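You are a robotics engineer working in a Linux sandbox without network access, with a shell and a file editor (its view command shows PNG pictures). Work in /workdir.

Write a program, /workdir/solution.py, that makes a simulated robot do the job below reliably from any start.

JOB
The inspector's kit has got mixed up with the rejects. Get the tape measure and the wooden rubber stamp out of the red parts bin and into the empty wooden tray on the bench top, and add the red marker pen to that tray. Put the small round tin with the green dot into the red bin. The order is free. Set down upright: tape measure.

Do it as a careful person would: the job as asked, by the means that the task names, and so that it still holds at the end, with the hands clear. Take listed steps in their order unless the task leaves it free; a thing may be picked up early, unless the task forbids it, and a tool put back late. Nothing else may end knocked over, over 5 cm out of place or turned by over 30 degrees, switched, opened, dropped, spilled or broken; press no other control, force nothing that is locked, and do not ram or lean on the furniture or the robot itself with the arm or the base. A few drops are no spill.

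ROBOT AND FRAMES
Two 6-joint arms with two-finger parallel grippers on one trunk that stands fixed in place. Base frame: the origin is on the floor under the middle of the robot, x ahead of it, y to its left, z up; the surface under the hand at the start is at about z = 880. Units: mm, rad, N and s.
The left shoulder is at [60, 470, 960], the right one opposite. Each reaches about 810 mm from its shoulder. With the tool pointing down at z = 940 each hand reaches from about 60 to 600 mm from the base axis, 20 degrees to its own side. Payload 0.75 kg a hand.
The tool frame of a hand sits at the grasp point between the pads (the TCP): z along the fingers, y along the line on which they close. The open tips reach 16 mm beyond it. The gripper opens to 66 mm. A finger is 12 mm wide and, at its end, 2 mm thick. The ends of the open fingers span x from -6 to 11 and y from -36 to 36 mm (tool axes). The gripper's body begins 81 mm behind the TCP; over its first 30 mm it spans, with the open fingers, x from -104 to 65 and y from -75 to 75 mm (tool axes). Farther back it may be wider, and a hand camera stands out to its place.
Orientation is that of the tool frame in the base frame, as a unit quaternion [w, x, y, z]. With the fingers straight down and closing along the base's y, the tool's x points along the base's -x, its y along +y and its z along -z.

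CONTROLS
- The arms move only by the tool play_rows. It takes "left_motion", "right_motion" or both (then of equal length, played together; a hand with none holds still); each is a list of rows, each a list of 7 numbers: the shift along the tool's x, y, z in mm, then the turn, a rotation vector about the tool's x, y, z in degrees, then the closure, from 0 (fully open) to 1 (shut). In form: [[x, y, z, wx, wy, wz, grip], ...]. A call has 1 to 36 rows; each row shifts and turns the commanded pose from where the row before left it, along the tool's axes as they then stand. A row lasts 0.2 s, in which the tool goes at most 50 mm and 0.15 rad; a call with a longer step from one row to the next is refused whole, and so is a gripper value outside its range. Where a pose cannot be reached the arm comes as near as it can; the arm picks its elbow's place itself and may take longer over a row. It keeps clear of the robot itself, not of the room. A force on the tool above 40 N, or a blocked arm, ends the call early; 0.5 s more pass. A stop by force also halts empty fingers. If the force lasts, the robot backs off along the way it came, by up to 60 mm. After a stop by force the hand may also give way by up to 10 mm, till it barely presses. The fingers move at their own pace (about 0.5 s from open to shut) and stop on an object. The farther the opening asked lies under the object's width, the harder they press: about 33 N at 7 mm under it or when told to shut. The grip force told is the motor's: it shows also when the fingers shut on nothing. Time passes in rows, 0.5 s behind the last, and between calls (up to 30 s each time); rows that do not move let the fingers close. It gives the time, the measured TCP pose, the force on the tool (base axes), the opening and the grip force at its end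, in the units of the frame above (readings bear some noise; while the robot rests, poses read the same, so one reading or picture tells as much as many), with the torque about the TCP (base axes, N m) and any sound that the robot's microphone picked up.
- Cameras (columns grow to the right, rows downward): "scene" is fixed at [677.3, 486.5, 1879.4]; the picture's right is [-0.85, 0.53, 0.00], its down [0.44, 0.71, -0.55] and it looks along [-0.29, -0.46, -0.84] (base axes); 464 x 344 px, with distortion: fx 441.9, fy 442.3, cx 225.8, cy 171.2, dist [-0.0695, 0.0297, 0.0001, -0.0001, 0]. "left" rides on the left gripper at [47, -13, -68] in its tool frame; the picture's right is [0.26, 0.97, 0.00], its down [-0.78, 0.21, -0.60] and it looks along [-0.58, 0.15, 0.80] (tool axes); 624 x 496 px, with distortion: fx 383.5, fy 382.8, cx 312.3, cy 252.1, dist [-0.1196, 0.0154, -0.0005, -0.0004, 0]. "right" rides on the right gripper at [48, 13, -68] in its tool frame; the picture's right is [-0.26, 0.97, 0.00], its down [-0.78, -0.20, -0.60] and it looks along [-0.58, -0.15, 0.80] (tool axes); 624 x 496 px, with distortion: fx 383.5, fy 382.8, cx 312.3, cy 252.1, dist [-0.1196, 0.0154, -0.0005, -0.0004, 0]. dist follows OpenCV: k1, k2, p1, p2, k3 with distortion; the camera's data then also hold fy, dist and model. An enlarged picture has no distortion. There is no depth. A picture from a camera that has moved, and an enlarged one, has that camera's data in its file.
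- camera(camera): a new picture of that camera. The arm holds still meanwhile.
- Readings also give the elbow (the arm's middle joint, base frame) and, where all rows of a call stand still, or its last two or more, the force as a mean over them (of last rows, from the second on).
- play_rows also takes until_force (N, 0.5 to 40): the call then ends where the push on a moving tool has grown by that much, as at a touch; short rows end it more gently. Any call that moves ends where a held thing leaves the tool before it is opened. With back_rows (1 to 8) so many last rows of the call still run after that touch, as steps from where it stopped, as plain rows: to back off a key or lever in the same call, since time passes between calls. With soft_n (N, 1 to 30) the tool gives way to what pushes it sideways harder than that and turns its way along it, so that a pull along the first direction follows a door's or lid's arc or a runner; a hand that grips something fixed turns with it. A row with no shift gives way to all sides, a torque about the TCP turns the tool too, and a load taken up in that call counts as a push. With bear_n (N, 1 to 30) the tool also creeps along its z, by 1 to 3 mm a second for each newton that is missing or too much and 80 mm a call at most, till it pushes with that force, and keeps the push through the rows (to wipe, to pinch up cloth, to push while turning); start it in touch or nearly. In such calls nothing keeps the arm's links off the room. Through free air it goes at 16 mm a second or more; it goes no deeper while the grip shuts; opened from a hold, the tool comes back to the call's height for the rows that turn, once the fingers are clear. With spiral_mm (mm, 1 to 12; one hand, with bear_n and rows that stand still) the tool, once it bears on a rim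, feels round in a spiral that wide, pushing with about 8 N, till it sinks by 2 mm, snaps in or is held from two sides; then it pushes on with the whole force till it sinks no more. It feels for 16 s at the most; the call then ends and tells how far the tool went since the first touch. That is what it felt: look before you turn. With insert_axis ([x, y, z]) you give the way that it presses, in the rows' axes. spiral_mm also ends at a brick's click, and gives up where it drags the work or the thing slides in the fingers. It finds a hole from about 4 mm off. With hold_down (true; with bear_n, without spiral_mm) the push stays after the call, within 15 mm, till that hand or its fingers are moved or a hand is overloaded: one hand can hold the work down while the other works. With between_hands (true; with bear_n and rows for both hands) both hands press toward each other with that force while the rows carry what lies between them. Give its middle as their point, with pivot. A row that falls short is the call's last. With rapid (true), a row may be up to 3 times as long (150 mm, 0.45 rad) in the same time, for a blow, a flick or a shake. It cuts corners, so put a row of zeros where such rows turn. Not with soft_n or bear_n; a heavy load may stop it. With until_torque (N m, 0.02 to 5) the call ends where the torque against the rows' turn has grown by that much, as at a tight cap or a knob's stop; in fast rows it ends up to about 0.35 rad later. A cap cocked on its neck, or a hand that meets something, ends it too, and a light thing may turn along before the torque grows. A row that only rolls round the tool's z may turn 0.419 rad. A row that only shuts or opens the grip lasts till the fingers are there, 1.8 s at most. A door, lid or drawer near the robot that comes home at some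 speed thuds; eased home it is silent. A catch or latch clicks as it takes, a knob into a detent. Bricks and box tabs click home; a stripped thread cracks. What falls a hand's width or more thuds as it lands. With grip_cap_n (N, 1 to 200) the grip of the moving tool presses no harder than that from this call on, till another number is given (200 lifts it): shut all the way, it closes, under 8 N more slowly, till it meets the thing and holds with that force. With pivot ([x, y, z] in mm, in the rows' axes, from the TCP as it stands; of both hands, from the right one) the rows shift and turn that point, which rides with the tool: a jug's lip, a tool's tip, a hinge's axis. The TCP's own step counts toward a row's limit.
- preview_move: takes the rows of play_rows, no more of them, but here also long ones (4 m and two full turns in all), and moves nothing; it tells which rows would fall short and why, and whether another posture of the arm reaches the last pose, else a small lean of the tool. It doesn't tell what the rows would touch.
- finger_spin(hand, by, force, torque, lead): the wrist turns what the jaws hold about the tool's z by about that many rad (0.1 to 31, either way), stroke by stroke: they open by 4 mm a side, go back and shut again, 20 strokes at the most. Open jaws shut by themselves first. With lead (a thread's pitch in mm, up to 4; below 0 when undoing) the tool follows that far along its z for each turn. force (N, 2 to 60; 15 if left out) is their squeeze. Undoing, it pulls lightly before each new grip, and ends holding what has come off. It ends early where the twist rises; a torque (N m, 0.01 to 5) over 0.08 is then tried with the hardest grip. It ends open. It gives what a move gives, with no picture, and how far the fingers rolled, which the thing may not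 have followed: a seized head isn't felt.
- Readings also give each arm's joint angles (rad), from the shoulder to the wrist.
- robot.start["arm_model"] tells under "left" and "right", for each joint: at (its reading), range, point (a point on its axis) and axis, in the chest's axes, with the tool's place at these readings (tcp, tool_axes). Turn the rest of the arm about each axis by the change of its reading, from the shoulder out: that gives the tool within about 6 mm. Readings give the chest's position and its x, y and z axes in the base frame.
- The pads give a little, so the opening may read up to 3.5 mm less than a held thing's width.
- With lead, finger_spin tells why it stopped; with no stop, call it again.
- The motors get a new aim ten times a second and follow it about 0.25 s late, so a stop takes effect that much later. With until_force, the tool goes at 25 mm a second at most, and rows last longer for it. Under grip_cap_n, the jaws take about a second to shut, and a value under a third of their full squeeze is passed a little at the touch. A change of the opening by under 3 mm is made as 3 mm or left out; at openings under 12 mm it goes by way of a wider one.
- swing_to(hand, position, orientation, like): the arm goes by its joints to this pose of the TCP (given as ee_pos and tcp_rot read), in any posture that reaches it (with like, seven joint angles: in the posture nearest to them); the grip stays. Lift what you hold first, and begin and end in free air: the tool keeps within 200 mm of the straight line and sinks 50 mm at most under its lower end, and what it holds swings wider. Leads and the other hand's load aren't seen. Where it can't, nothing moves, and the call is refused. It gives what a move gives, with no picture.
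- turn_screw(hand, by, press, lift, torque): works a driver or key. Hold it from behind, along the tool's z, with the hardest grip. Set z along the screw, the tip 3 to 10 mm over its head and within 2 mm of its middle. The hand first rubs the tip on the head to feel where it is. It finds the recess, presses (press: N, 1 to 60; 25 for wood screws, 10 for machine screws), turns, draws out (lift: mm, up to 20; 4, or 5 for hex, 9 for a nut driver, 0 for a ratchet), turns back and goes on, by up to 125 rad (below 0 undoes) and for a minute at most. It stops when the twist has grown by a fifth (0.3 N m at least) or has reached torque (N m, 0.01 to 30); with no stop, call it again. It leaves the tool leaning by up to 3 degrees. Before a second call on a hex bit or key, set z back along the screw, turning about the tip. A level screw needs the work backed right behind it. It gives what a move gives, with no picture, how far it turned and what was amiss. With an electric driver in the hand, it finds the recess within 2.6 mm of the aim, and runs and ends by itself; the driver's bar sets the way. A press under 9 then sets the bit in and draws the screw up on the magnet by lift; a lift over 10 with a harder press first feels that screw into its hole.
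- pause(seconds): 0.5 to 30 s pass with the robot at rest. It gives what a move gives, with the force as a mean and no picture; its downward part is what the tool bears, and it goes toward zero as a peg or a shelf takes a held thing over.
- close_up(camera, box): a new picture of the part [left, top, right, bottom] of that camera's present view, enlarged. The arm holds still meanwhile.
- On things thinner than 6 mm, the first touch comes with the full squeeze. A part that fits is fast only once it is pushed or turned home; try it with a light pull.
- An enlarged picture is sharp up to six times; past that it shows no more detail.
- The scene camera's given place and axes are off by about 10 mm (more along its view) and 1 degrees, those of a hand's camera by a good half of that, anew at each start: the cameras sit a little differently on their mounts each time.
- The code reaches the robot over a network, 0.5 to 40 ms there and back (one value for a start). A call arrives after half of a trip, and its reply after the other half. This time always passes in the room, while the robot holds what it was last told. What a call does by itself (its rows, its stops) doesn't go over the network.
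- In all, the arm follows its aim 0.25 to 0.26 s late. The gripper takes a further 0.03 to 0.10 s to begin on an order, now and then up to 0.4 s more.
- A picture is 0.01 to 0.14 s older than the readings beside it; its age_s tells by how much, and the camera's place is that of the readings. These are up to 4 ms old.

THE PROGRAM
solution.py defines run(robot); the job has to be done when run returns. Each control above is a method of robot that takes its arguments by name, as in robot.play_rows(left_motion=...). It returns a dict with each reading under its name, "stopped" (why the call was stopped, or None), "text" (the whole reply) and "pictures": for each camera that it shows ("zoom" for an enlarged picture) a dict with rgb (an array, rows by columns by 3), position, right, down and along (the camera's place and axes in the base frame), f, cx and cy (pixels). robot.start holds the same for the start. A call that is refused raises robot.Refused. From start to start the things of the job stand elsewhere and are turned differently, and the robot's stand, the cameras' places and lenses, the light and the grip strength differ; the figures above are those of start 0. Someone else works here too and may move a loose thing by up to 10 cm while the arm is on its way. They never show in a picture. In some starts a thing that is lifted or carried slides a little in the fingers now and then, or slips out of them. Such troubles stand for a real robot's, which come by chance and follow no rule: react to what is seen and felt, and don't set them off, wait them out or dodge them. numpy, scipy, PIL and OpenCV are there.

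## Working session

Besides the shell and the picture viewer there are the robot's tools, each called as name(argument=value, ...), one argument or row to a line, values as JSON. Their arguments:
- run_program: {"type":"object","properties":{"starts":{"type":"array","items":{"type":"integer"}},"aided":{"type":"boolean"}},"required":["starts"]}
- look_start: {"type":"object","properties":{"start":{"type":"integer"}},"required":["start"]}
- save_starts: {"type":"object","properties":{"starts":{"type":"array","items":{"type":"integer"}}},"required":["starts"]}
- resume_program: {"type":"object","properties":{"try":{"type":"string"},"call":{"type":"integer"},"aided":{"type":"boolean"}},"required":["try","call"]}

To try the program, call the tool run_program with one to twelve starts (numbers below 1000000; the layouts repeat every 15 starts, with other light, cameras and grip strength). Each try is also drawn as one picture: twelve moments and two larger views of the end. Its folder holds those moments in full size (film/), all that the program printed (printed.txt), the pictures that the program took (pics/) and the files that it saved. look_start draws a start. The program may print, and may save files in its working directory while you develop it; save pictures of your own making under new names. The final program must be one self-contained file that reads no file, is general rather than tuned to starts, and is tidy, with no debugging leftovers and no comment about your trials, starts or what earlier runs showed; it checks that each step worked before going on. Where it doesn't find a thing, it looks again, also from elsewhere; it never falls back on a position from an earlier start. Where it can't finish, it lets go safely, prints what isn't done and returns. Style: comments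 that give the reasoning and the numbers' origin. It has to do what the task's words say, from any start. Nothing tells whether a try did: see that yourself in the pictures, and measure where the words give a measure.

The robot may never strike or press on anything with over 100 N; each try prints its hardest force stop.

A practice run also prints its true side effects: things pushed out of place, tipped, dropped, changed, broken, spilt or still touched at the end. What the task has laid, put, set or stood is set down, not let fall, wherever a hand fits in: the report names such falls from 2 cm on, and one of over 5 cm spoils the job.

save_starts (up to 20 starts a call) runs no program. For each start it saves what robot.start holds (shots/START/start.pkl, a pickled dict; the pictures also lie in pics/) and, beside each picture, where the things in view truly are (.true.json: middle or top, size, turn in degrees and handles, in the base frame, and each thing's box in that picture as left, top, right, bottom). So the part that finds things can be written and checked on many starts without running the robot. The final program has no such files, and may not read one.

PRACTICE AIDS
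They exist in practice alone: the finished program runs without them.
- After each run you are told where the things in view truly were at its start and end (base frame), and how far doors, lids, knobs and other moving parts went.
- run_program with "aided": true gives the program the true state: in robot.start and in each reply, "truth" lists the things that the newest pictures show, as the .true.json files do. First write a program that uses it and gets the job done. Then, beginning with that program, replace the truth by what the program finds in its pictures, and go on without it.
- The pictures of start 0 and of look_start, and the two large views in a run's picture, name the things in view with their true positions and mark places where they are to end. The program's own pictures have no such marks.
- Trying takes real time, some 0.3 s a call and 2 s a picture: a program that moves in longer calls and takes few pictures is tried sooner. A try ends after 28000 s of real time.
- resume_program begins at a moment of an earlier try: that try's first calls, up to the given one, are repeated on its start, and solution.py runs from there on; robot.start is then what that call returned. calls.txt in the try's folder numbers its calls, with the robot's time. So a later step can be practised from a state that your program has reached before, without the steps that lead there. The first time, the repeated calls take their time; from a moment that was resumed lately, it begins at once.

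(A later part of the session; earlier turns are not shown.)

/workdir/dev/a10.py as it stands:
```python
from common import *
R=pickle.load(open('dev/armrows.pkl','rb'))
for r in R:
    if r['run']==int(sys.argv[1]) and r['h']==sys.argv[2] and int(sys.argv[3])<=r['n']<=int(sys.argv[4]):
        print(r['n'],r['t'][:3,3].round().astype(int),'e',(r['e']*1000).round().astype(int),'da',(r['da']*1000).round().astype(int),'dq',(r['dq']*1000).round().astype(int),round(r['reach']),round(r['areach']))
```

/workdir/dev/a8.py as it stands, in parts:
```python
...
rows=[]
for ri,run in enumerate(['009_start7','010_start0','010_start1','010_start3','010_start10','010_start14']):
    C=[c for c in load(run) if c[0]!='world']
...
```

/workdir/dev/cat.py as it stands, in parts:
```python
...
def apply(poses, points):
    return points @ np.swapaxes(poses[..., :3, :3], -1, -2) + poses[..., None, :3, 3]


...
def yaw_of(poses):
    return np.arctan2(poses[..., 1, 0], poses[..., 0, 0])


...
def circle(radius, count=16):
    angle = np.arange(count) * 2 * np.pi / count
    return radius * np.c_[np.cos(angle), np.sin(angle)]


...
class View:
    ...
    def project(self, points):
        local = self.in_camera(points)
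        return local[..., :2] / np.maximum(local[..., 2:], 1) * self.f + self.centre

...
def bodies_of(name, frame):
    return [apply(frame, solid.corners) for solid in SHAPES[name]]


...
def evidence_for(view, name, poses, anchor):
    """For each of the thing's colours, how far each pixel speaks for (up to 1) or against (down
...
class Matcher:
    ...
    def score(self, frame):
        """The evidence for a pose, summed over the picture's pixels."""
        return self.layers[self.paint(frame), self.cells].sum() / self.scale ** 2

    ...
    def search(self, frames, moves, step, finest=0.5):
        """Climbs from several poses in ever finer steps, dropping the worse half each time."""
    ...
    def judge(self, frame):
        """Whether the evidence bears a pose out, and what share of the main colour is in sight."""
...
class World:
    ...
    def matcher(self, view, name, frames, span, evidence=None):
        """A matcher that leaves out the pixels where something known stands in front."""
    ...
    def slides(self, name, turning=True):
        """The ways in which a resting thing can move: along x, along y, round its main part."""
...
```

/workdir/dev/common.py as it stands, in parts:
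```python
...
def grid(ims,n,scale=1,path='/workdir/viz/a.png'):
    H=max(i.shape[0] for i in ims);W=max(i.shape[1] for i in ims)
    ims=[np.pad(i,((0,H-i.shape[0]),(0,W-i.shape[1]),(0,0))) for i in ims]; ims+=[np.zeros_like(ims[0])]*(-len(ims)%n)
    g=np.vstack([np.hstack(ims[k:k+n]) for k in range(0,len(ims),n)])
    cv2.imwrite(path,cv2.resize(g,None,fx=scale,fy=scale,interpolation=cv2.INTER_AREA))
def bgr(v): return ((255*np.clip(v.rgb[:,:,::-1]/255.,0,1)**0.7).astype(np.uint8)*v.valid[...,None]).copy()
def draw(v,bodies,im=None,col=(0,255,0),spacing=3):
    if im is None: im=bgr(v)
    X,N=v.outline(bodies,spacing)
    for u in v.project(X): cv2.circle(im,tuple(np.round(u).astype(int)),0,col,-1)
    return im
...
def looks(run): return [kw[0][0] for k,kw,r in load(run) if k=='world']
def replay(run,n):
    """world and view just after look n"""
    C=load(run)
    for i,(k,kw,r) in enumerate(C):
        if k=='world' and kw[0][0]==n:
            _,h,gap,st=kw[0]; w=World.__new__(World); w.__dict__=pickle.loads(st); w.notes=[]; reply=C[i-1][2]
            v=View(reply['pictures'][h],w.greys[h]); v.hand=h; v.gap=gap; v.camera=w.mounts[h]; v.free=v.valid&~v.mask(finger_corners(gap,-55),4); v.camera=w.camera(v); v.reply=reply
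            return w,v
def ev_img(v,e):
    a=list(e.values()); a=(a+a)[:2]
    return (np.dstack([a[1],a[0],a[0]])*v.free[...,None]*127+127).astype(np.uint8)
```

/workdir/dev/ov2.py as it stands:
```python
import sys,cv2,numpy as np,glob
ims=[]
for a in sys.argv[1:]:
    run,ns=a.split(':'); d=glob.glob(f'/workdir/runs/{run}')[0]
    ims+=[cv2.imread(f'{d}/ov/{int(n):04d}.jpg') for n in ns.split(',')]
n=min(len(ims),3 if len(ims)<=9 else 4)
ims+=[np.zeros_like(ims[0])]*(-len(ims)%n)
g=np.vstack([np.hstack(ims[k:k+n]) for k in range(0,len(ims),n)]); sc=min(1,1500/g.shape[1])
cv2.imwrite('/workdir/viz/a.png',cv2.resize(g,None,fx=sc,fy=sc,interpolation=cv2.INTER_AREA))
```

run_program(
  starts=[3,10,21],
  aided=true,
)

```text
start 3: the program ran to its end; ended at 156 s after 78 calls; force stops 0; side effects: none; picture: runs/011_start3/film.png
truly, at the start (base frame, mm): tape measure middle [380.0, 70.0, 917.0], turned -90.0 degrees; wooden tray top [420.0, -130.0, 884.0], turned -90.0 degrees; rubber stamp middle [465.0, 70.0, 923.0], turned -90.0 degrees; marker pen middle [496.0, -314.0, 889.0], turned -75.0 degrees; green-dot desiccant tin middle [304.0, 302.0, 887.0], turned -57.0 degrees; bench scale tare button middle [561.0, 370.0, 944.0], slid to -0.0 (shut 0.0, open 2.0); brass cartridge middle [592.0, -560.0, 893.0], turned 3.0 degrees; left bench drawer middle [399.0, 450.0, 752.0], slid to 0.0 (shut 0.0, open 360.0); brass cartridge middle [614.0, -560.0, 893.0], turned 3.0 degrees; right bench drawer middle [399.0, -450.0, 752.0], slid to 0.0 (shut 0.0, open 360.0); brass cartridge middle [592.0, -300.0, 897.0], turned 3.0 degrees; metal frame middle [700.0, -300.0, 1045.0], turned -90.0 degrees; brass cartridge middle [635.0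, -560.0, 893.0], turned 3.0 degrees; lot card middle [600.0, 640.0, 881.0], turned -90.0 degrees; brass cartridge middle [614.0, -300.0, 897.0], turned 3.0 degrees
truly, at the end (base frame, mm): tape measure middle [380.0, 70.0, 917.0], turned -90.0 degrees; wooden tray top [420.0, -130.0, 884.0], turned -90.0 degrees; rubber stamp middle [465.0, 70.0, 923.0], turned -90.0 degrees; marker pen middle [496.0, -314.0, 889.0], turned -75.0 degrees; green-dot desiccant tin middle [304.0, 302.0, 887.0], turned -57.0 degrees; reject bin middle [420.0, 70.0, 942.0], turned -90.0 degrees; empty wooden tray middle [420.0, -130.0, 893.0], turned -90.0 degrees; brass cartridge middle [592.0, -560.0, 893.0], turned 3.0 degrees; brass cartridge middle [614.0, -560.0, 893.0], turned 3.0 degrees; right bench drawer middle [399.0, -450.0, 752.0], slid to 0.0 (shut 0.0, open 360.0); brass cartridge middle [592.0, -300.0, 897.0], turned 3.0 degrees; metal frame middle [700.0, -300.0, 1045.0], turned -90.0 degrees; brass cartridge middle [635.0, -560.0, 893.0], turned 3.0 degrees; brass cartridge middle [614.0, -300.0, 897.0], turned 3.0 degrees
truly, parts that move: bench scale tare button slides from 0 (shut) to 2 (open) mm: -0 at the start, -0 to -0 on the way, -0 at the end; left bench drawer slides from 0 (shut) to 360 (open) mm: 0 at the start, 0 to 0 on the way, 0 at the end; right bench drawer slides from 0 (shut) to 360 (open) mm: 0 at the start, 0 to 0 on the way, 0 at the end

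start 10: the program ran to its end; ended at 156 s after 78 calls; force stops 0; side effects: none; picture: runs/011_start10/film.png
truly, at the start (base frame, mm): tape measure middle [380.0, 70.0, 917.0], turned -90.0 degrees; wooden tray top [420.0, -130.0, 884.0], turned -90.0 degrees; rubber stamp middle [465.0, 70.0, 923.0], turned -90.0 degrees; marker pen middle [363.0, -269.0, 889.0], turned -179.0 degrees; green-dot desiccant tin middle [369.0, 200.0, 887.0], turned -163.0 degrees; bench scale tare button middle [561.0, 370.0, 944.0], slid to -0.0 (shut 0.0, open 2.0); brass cartridge middle [592.0, -560.0, 893.0], turned 3.0 degrees; brass cartridge middle [614.0, -560.0, 893.0], turned 3.0 degrees; left bench drawer middle [399.0, 450.0, 752.0], slid to 0.0 (shut 0.0, open 360.0); right bench drawer middle [399.0, -450.0, 752.0], slid to 0.0 (shut 0.0, open 360.0); brass cartridge middle [592.0, -300.0, 897.0], turned 3.0 degrees; metal frame middle [700.0, -300.0, 1045.0], turned -90.0 degrees; brass cartridge middle [635.0, -560.0, 893.0], turned 3.0 degrees; lot card middle [600.0, 640.0, 881.0], turned -90.0 degrees; brass cartridge middle [614.0, -300.0, 897.0], turned 3.0 degrees; brass cartridge middle [657.0, -560.0, 893.0], turned 3.0 degrees
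truly, at the end (base frame, mm): tape measure middle [380.0, 70.0, 917.0], turned -90.0 degrees; wooden tray top [420.0, -130.0, 884.0], turned -90.0 degrees; rubber stamp middle [465.0, 70.0, 923.0], turned -90.0 degrees; marker pen middle [363.0, -269.0, 889.0], turned -179.0 degrees; green-dot desiccant tin middle [369.0, 200.0, 887.0], turned -163.0 degrees; reject bin middle [420.0, 70.0, 942.0], turned -90.0 degrees; empty wooden tray middle [420.0, -130.0, 893.0], turned -90.0 degrees; brass cartridge middle [592.0, -560.0, 893.0], turned 3.0 degrees; brass cartridge middle [614.0, -560.0, 893.0], turned 3.0 degrees; right bench drawer middle [399.0, -450.0, 752.0], slid to 0.0 (shut 0.0, open 360.0); brass cartridge middle [592.0, -300.0, 897.0], turned 3.0 degrees; metal frame middle [700.0, -300.0, 1045.0], turned -90.0 degrees; brass cartridge middle [635.0, -560.0, 893.0], turned 3.0 degrees; brass cartridge middle [614.0, -300.0, 897.0], turned 3.0 degrees; brass cartridge middle [657.0, -560.0, 893.0], turned 3.0 degrees
truly, parts that move: bench scale tare button slides from 0 (shut) to 2 (open) mm: -0 at the start, -0 to -0 on the way, -0 at the end; left bench drawer slides from 0 (shut) to 360 (open) mm: 0 at the start, 0 to 0 on the way, 0 at the end; right bench drawer slides from 0 (shut) to 360 (open) mm: 0 at the start, 0 to 0 on the way, 0 at the end

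start 21: the program ran to its end; ended at 155 s after 78 calls; force stops 0; side effects: none; picture: runs/011_start21/film.png
truly, at the start (base frame, mm): tape measure middle [380.0, 70.0, 917.0], turned -90.0 degrees; wooden tray top [357.0, -126.0, 884.0], turned 77.0 degrees; rubber stamp middle [465.0, 70.0, 923.0], turned -90.0 degrees; marker pen middle [413.0, -321.0, 889.0], turned 81.0 degrees; green-dot desiccant tin middle [378.0, 352.0, 887.0], turned -130.0 degrees; reject bin top [420.0, 70.0, 884.0], turned -90.0 degrees; bench scale tare button middle [561.0, 370.0, 944.0], slid to -0.0 (shut 0.0, open 2.0); brass cartridge middle [592.0, -560.0, 893.0], turned 3.0 degrees; brass cartridge middle [614.0, -560.0, 893.0], turned 3.0 degrees; left bench drawer middle [399.0, 450.0, 752.0], slid to 0.0 (shut 0.0, open 360.0); right bench drawer middle [399.0, -450.0, 752.0], slid to 0.0 (shut 0.0, open 360.0); brass cartridge middle [592.0, -300.0, 897.0], turned 3.0 degrees; metal frame middle [700.0, -300.0, 1045.0], turned -90.0 degrees; lot card middle [600.0, 640.0, 881.0], turned -90.0 degrees; brass cartridge middle [635.0, -560.0, 893.0], turned 3.0 degrees; empty wooden tray middle [357.0, -126.0, 893.0], turned 77.0 degrees
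truly, at the end (base frame, mm): tape measure middle [380.0, 70.0, 917.0], turned -90.0 degrees; wooden tray top [357.0, -126.0, 884.0], turned 77.0 degrees; rubber stamp middle [465.0, 70.0, 923.0], turned -90.0 degrees; marker pen middle [413.0, -321.0, 889.0], turned 81.0 degrees; green-dot desiccant tin middle [378.0, 352.0, 887.0], turned -130.0 degrees; reject bin top [420.0, 70.0, 884.0], turned -90.0 degrees; reject bin middle [420.0, 70.0, 942.0], turned -90.0 degrees; empty wooden tray middle [357.0, -126.0, 893.0], turned 77.0 degrees; brass cartridge middle [592.0, -560.0, 893.0], turned 3.0 degrees; brass cartridge middle [614.0, -560.0, 893.0], turned 3.0 degrees; right bench drawer middle [399.0, -450.0, 752.0], slid to 0.0 (shut 0.0, open 360.0); brass cartridge middle [592.0, -300.0, 897.0], turned 3.0 degrees; metal frame middle [700.0, -300.0, 1045.0], turned -90.0 degrees; brass cartridge middle [635.0, -560.0, 893.0], turned 3.0 degrees; brass cartridge middle [614.0, -300.0, 897.0], turned 3.0 degrees
truly, parts that move: bench scale tare button slides from 0 (shut) to 2 (open) mm: -0 at the start, -0 to -0 on the way, -0 at the end; left bench drawer slides from 0 (shut) to 360 (open) mm: 0 at the start, 0 to 0 on the way, 0 at the end; right bench drawer slides from 0 (shut) to 360 (open) mm: 0 at the start, 0 to 0 on the way, 0 at the end
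```

```bash
cd /workdir; cat runs/011_start{3,10,21}/exp.txt
```

```text
580 4 stops [0, 0, 0, 0, 0, 0] F [33, 26, 25, 31, 33, 16] err [2, 3, 5, 2, 2, 2]
580 10 stops [0, 0, 0, 0, 0, 0] F [8, 31, 9, 30, 31, 23] err [4, 4, 5, 4, 2, 2]
580 25 stops [0, 0, 0, 0, 0, 0] F [22, 6, 12, 30, 33, 30] err [3, 2, 4, 3, 2, 1]
587 4 stops [0, 0, 0, 0, 0, 0] F [35, 30, 12, 31, 34, 27] err [2, 3, 3, 0, 2, 4]
587 10 stops [0, 0, 0, 0, 0, 0] F [32, 8, 9, 33, 35, 31] err [3, 5, 8, 3, 2, 4]
587 25 stops [0, 0, 0, 0, 0, 0] F [13, 13, 7, 31, 33, 32] err [4, 5, 4, 1, 2, 1]
593 4 stops [0, 0, 0, 0, 0, 0] F [35, 7, 18, 33, 36, 19] err [1, 4, 3, 3, 3, 3]
593 10 stops [0, 0, 0, 0, 0, 0] F [10, 32, 10, 33, 35, 14] err [4, 3, 5, 4, 2, 3]
593 25 stops [0, 0, 0, 0, 0, 0] F [36, 4, 11, 34, 35, 25] err [5, 3, 6, 3, 2, 2]
598 4 stops [0, 0, 0, 0, 0, 0] F [36, 33, 11, 35, 35, 7] err [3, 2, 3, 3, 1, 4]
598 10 stops [0, 0, 0, 0, 0, 0] F [11, 16, 9, 35, 36, 17] err [7, 3, 2, 2, 2, 3]
598 25 stops [0, 0, 0, 0, 0, 0] F [10, 34, 11, 34, 36, 34] err [7, 5, 5, 3, 2, 1]
580 4 stops [0, 0, 0, 0, 0, 0] F [28, 9, 10, 28, 28, 14] err [3, 3, 3, 3, 3, 3]
580 10 stops [0, 0, 0, 0, 0, 0] F [9, 27, 16, 27, 30, 28] err [6, 5, 3, 2, 2, 2]
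580 25 stops [0, 0, 0, 0, 0, 0] F [9, 26, 18, 27, 28, 25] err [2, 3, 4, 4, 3, 1]
587 4 stops [0, 0, 0, 0, 0, 0] F [24, 21, 19, 28, 30, 19] err [3, 2, 6, 3, 2, 2]
587 10 stops [0, 0, 0, 0, 0, 0] F [34, 7, 9, 30, 31, 4] err [2, 1, 6, 4, 2, 1]
587 25 stops [0, 0, 0, 0, 0, 0] F [30, 4, 9, 31, 12, 3] err [2, 3, 4, 1, 2, 2]
593 4 stops [0, 0, 0, 0, 0, 0] F [32, 28, 10, 30, 32, 30] err [4, 2, 5, 3, 2, 2]
593 10 stops [0, 0, 0, 0, 0, 0] F [31, 14, 9, 31, 32, 29] err [2, 2, 4, 2, 2, 2]
593 25 stops [0, 0, 0, 0, 0, 0] F [14, 15, 25, 30, 32, 7] err [4, 3, 3, 4, 3, 2]
598 4 stops [0, 0, 0, 0, 0, 0] F [32, 14, 11, 31, 16, 31] err [3, 2, 4, 3, 4, 1]
598 10 stops [0, 0, 0, 0, 0, 0] F [14, 30, 18, 33, 31, 22] err [3, 2, 2, 3, 3, 10]
598 25 stops [0, 0, 0, 0, 0, 0] F [9, 31, 13, 32, 30, 19] err [7, 4, 3, 2, 3, 2]
580 4 stops [0, 0, 0, 0, 0, 0] F [30, 26, 7, 29, 29, 16] err [2, 4, 4, 2, 2, 2]
580 10 stops [0, 0, 0, 0, 0, 0] F [29, 28, 7, 29, 29, 18] err [1, 2, 3, 1, 2, 1]
580 25 stops [0, 0, 0, 0, 0, 0] F [10, 10, 10, 28, 29, 27] err [3, 4, 6, 1, 3, 3]
587 4 stops [0, 0, 0, 0, 0, 0] F [31, 22, 27, 29, 32, 7] err [2, 3, 4, 2, 3, 3]
587 10 stops [0, 0, 0, 0, 0, 0] F [7, 28, 9, 30, 32, 28] err [5, 3, 6, 2, 2, 2]
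587 25 stops [0, 0, 0, 0, 0, 0] F [8, 5, 8, 30, 31, 29] err [4, 5, 6, 2, 2, 2]
593 4 stops [0, 0, 0, 0, 0, 0] F [33, 28, 35, 31, 32, 10] err [2, 2, 2, 2, 2, 3]
593 10 stops [0, 0, 0, 0, 0, 0] F [29, 16, 9, 32, 32, 31] err [3, 3, 5, 1, 3, 2]
593 25 stops [0, 0, 0, 0, 0, 0] F [7, 26, 36, 32, 32, 17] err [1, 4, 4, 3, 3, 3]
598 4 stops [0, 0, 0, 0, 0, 0] F [33, 6, 34, 34, 32, 20] err [3, 2, 3, 3, 2, 2]
598 10 stops [0, 0, 0, 0, 0, 0] F [32, 30, 12, 33, 33, 32] err [2, 2, 1, 3, 3, 3]
598 25 stops [0, 0, 0, 0, 0, 0] F [18, 30, 33, 33, 34, 14] err [4, 4, 4, 2, 3, 3]
```

```bash
cd /workdir; python3 dev/a10.py 1 left 74 93 | tr -s ' '; python3 dev/a10.py 3 left 66 80 | tr -s ' ';  python3 dev/a10.py 3 right 99 106 | tr -s ' '; python3 dev/a10.py 4 right 94 100 | tr -s ' '; python3 dev/ov2.py 010_start0:71,76 010_start3:103; cp viz/a.png viz/b.png
```

```text
74 [389 -70 947] e [-7 -3 18 1 -6 -2] da [-8 25 6 2 -3 -5] dq [ -6 -5 19 19 -19 -14] 590 588
75 [390 -68 948] e [-4 -1 7 -2 -2 -4] da [ 6 6 -23 -21 20 13] dq [ 3 4 -12 -18 16 16] 590 590
77 [391 -66 943] e [ -4 -9 12 10 -11 -4] da [0 0 0 0 0 0] dq [ 0 8 -5 -12 10 -1] 591 590
78 [392 -68 995] e [ -4 -70 44 10 -31 -7] da [ -2 -68 -115 2 77 19] dq [ -2 -7 -147 2 97 22] 599 597
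80 [392 -69 998] e [ 1 -2 3 -3 -3 0] da [0 0 0 0 0 0] dq [-1 2 -3 3 3 0] 599 599
82 [392 -68 997] e [ 1 6 -15 -2 9 1] da [0 0 0 0 0 0] dq [ 0 -8 18 0 -12 -1] 598 599
84 [ 393 -69 1007] e [ 0 1 -3 0 2 1] da [0 0 0 0 0 0] dq [ 0 -1 3 0 -2 -1] 597 597
86 [ 392 -69 1006] e [ 0 -1 -2 0 0 -1] da [0 0 0 0 0 0] dq [ 0 1 -1 0 1 2] 597 597
87 [ 394 -71 1030] e [ -2 -43 5 6 -9 -7] da [ -2 -62 -24 9 -13 -5] dq [ 0 -19 -30 3 -4 0] 598 598
89 [ 392 -69 1044] e [ 1 -2 4 -3 -3 0] da [0 0 0 0 0 0] dq [-1 2 -4 3 3 0] 598 597
91 [ 392 -69 1044] e [ 1 0 -1 -2 0 -2] da [0 0 0 0 0 0] dq [ 0 -2 5 -1 -3 2] 597 597
92 [ 392 -70 1051] e [ -1 -32 7 3 -11 -1] da [ -1 -47 19 8 -29 -10] dq [ 0 -15 11 3 -18 -11] 597 596
93 [ 393 -69 1065] e [ -2 -36 17 1 -16 5] da [ -4 -20 3 3 -9 7] dq [ -2 -16 -8 5 -5 1] 597 596
66 [358 -92 952] e [ 1 -27 -5 11 1 -1] da [ -1 -29 60 12 -55 -13] dq [ -1 -9 68 13 -63 -10] 586 587
68 [357 -92 952] e [ 1 -27 -3 10 -2 -2] da [0 0 0 0 0 0] dq [ 0 1 -1 0 3 0] 587 587
69 [ 356 -93 1007] e [ -2 -49 0 11 -11 6] da [ -2 -37 -141 -1 99 28] dq [ 1 -15 -144 -2 108 20] 596 596
71 [ 356 -92 1000] e [ 0 -3 -29 -1 13 0] da [0 0 0 0 0 0] dq [ 0 3 29 1 -13 0] 594 596
75 [ 354 -91 1008] e [ 0 -1 2 0 -1 0] da [0 0 0 0 0 0] dq [ 0 1 -2 0 1 0] 592 592
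78 [ 358 -95 1136] e [ -3 -36 0 10 1 -7] da [ -10 -174 -74 35 -87 -27] dq [ -6 -139 -71 26 -90 -20] 596 596
79 [ 355 -91 1139] e [ -4 -50 14 14 -10 -7] da [ -1 -22 13 8 8 -5] dq [-1 -9 -2 4 20 -4] 596 595
80 [ 353 -91 1153] e [ -5 -44 15 11 -10 -7] da [ -1 -14 4 4 -19 0] dq [ 0 -19 3 6 -19 0] 596 595
99 [379 71 940] e [ -1 -34 2 16 -6 -2] da [ 1 -2 -21 0 13 9] dq [ 0 3 -24 0 18 6] 588 588
101 [379 72 941] e [ -2 -31 -3 16 0 0] da [0 0 0 0 0 0] dq [ 1 -3 5 0 -6 -2] 587 588
102 [378 71 962] e [ -2 -9 -11 17 0 5] da [ 0 41 -117 -4 97 19] dq [ 0 19 -109 -4 97 14] 595 595
106 [378 70 964] e [-1 -6 7 2 -5 0] da [0 0 0 0 0 0] dq [ 1 6 -7 -2 5 0] 593 593
94 [381 61 949] e [ 1 -13 -5 8 -4 2] da [ 7 32 -17 -3 11 1] dq [ 5 2 -31 -6 21 1] 593 594
95 [382 61 946] e [-1 -5 3 7 -6 4] da [ -6 6 23 8 -14 0] dq [ -4 -3 15 9 -13 -1] 592 592
97 [382 60 944] e [-1 -9 2 8 -7 3] da [0 0 0 0 0 0] dq [ 0 4 1 -1 1 1] 592 592
100 [383 60 953] e [ 1 -2 3 0 -3 -1] da [0 0 0 0 0 0] dq [-1 2 -3 0 3 1] 593 593
```

View /workdir/runs/010_start0/film.png

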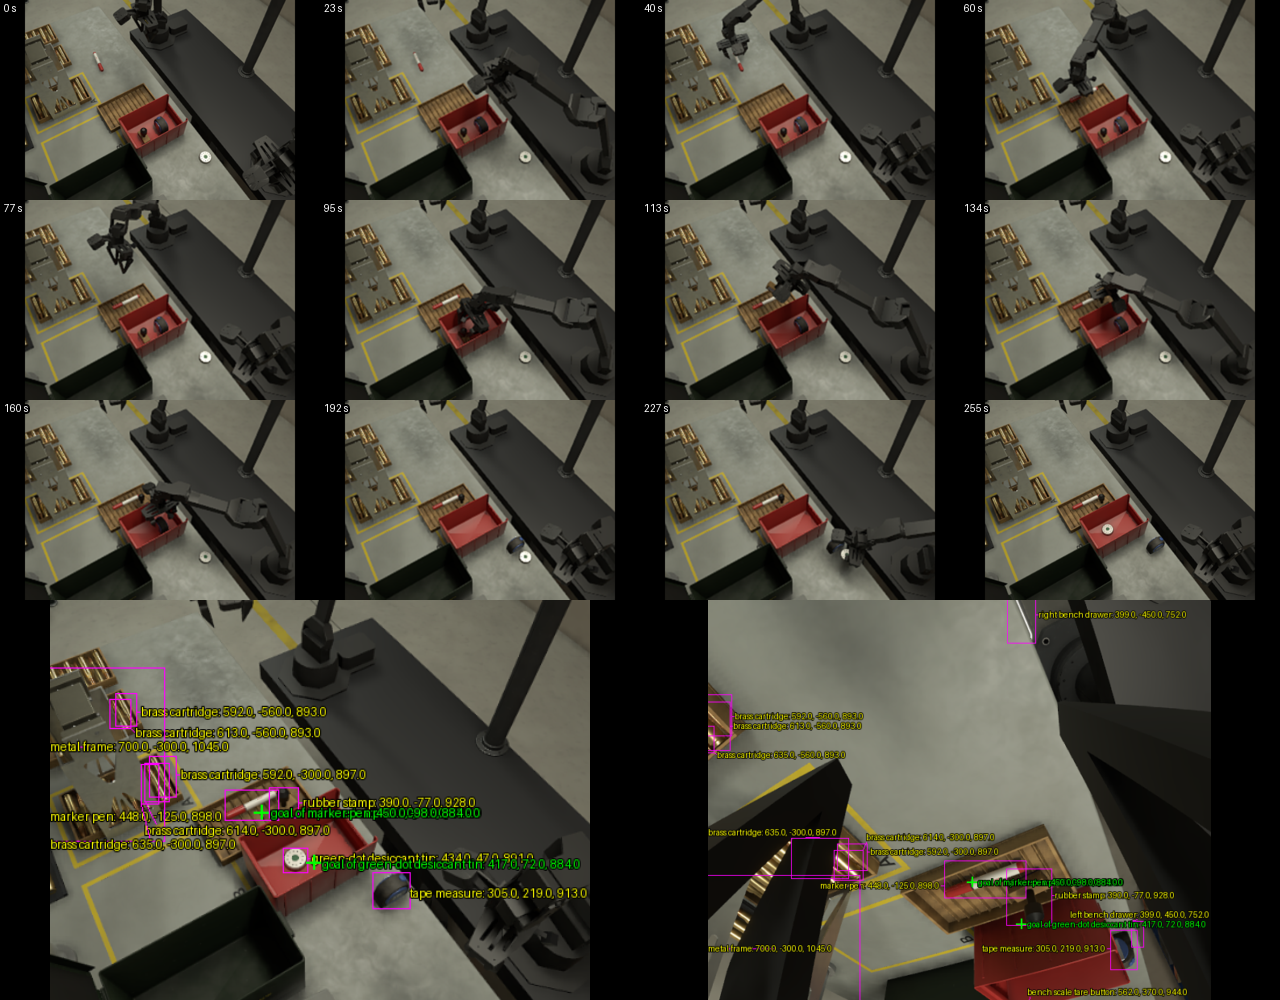

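```bash
cd /workdir; grep -E "look" runs/010_start1/trace.txt | sed 's/gap.*n=/n=/' | cut -c1-150 | tail -22; cat > dev/t12.py <<'E'
from common import *
L=looks('010_start1'); i=L.index(132)
w0,_=replay('010_start1',L[i-1]); w,v=replay('010_start1',132)
print({k:f[:3,3].round() for k,f in w0.poses.items()},{k:f[:3,3].round() for k,f in w.poses.items()})
w.poses['tray']=w0.poses['tray']
e=evidence_for(v,'tray',w.poses,w.anchor); m=w.matcher(v,'tray',[w.poses['tray']],110)
s,f=m.search([w.poses['tray']],w.slides('tray'),24); print(s,m.score(w.poses['tray']),f[:3,3],m.judge(f),m.means)
grid([draw(v,bodies_of('tray',f),draw(v,bodies_of('tray',w.poses['tray'])),(0,0,255)),ev_img(v,e)],2,0.9)
E
python3 dev/t12.py
```

```text
[62] look left [ 503.8  125.4 1005.9] yaw-175 lean-20 side0 n=27 med=0.28 bin [466.4 124.2] 1 tray [398.6 -87.4] -0
[65] look left [ 503.6  125.7 1005.7] yaw179 lean-20 side-0 n=9 med=1.97 bin [466.4 124.1] 1 tray [398.6 -87.4] -0
[74] look left [503.  125.1 952.3] yaw177 lean-20 side-0 n=0 med=0.00 bin [466.4 124.1] 1 tray [398.6 -87.4] -0
[77] look left [502.  125.4 971. ] yaw177 lean-20 side-1 n=0 med=0.00 bin [466.4 124.1] 1 tray [398.6 -87.4] -0
[83] look left [384.8 -47.4 990.2] yaw90 lean-20 side-0 n=81 med=0.44 bin [466.3 124.5] 0 tray [398.8 -86.3] -1
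[89] look left [384.3 -47.8 955.7] yaw89 lean-20 side-0 n=82 med=0.27 bin [466.2 124.7] 0 tray [398.9 -86.3] -1
[93] look left [ 383.7  -48.8 1010.3] yaw89 lean-22 side-1 n=201 med=0.15 bin [467.2 124.7] 0 tray [398.6 -86.5] -1
[98] look left [415.7 122.6 998.9] yaw-89 lean-15 side0 n=43 med=0.19 bin [467.1 124.6] 0 tray [398.6 -86.6] -1
[100] look left [426.3 117.7 996.3] yaw-89 lean-15 side0 n=46 med=0.37 bin [467.2 124.3] 0 tray [398.7 -86.6] -1
[113] look left [426.7 118.4 942.9] yaw-89 lean-15 side0 n=0 med=0.00 bin [467.2 124.3] 0 tray [398.7 -86.6] -1
[116] look left [425.1 117.6 963.4] yaw-89 lean-15 side-1 n=0 med=0.00 bin [467.2 124.3] 0 tray [398.7 -86.6] -1
[121] look left [309.1 -56.8 979.7] yaw89 lean-15 side0 n=28 med=0.50 bin [467.5 124.6] 1 tray [ 461.  -100.9] -4
[128] look left [309.9 -55.3 950.2] yaw89 lean-15 side-0 n=28 med=2.04 bin [467.5 125.4] 1 tray [ 460.3 -118.7] -1
[132] look left [ 310.8  -56.2 1016.8] yaw90 lean-16 side-0 n=63 med=1.04 bin [467.9 125.5] 1 tray [ 460.2 -118.9] -1
[138] look left [ 320.3  430.4 1149.4] yaw-75 lean0 side-0 n=181 med=0.36 bin [468.1 124.8] 1 tray [462.3 -87.6] 0
[141] look right [ 320.4 -450.5 1152.2] yaw75 lean0 side-1 n=171 med=0.33 bin [468.  124.5] 1 tray [461.7 -86.7] -0
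[144] look left [ 378.2  143.8 1142.8] yaw0 lean0 side-0 n=181 med=0.49 bin [467.9 124.1] 1 tray [461.7 -87.1] -0
[151] look right [ 370.1 -104.4 1133.2] yaw0 lean2 side4 n=132 med=0.13 bin [467.8 123.9] 1 tray [397.6 -87.6] -1
[158] look left [ 351.2  299.  1140.3] yaw90 lean-10 side-0 n=0 med=0.00 bin [467.8 123.9] 1 tray [397.6 -87.6] -1
[164] look right [ 350.5 -299.4 1138.1] yaw-90 lean-10 side-1 n=0 med=0.00 bin [467.8 123.9] 1 tray [397.6 -87.6] -1
    view = self.arms[hand].look()
  File "solution.py", line 1270, in _looked
{'bin': array([467., 125., 880.]), 'tray': array([ 460., -119.,  880.]), 'tin': array([416., 314., 880.]), 'pen': array([ 386., -110.,  889.]), 'stamp': array([386., -56., 889.]), 'tape': array([310., -61., 880.])} {'bin': array([468., 126., 880.]), 'tray': array([ 460., -119.,  880.]), 'tin': array([416., 314., 880.]), 'pen': array([ 386., -110.,  889.]), 'stamp': array([386., -56., 889.]), 'tape': array([310., -61., 880.])}
29230.918231636595 24213.48189190449 [458.01 -88.66 880.  ] (np.True_, np.float64(0.170306061683466)) [-0.06  0.61  0.  ]
```

View /workdir/viz/a.png

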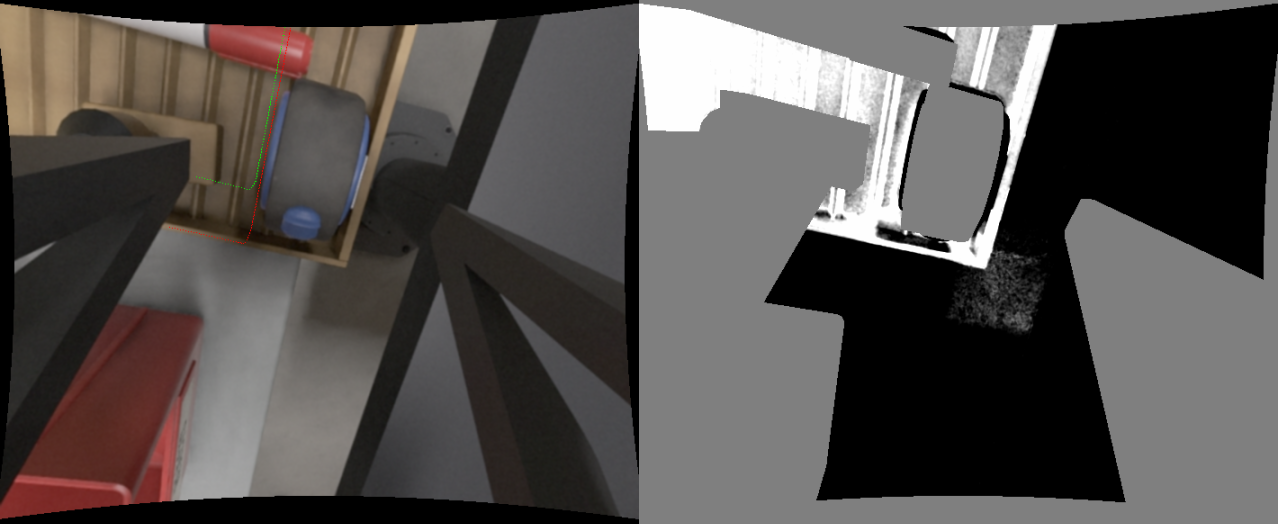

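```bash
cd /workdir; cat > dev/t13.py <<'E'
from common import *
ims=[]
for run,n in [('010_start10',149),('010_start14',109),('010_start1',132)]:
    w,v=replay(run,n); im=bgr(v); print(w.anchor[:3,3],np.degrees(yaw_of(w.anchor)))
    for x,c in ((-185,(0,0,255)),(-175,(0,255,0)),(-165,(255,0,0))):
        for u in v.project(apply(w.anchor,np.array([[x,y,0] for y in range(-300,300,6)]))): cv2.circle(im,tuple(np.round(u).astype(int).tolist()),1,c,-1)
    ims.append(im)
grid(ims,3,0.7)
E
python3 dev/t13.py
```

```text
[416.36  74.31 880.  ] 0.6727229548509346
[419.49  73.02 880.  ] 0.22892967478990378
[439.72 123.17 880.  ] 0.9666577087944728
```

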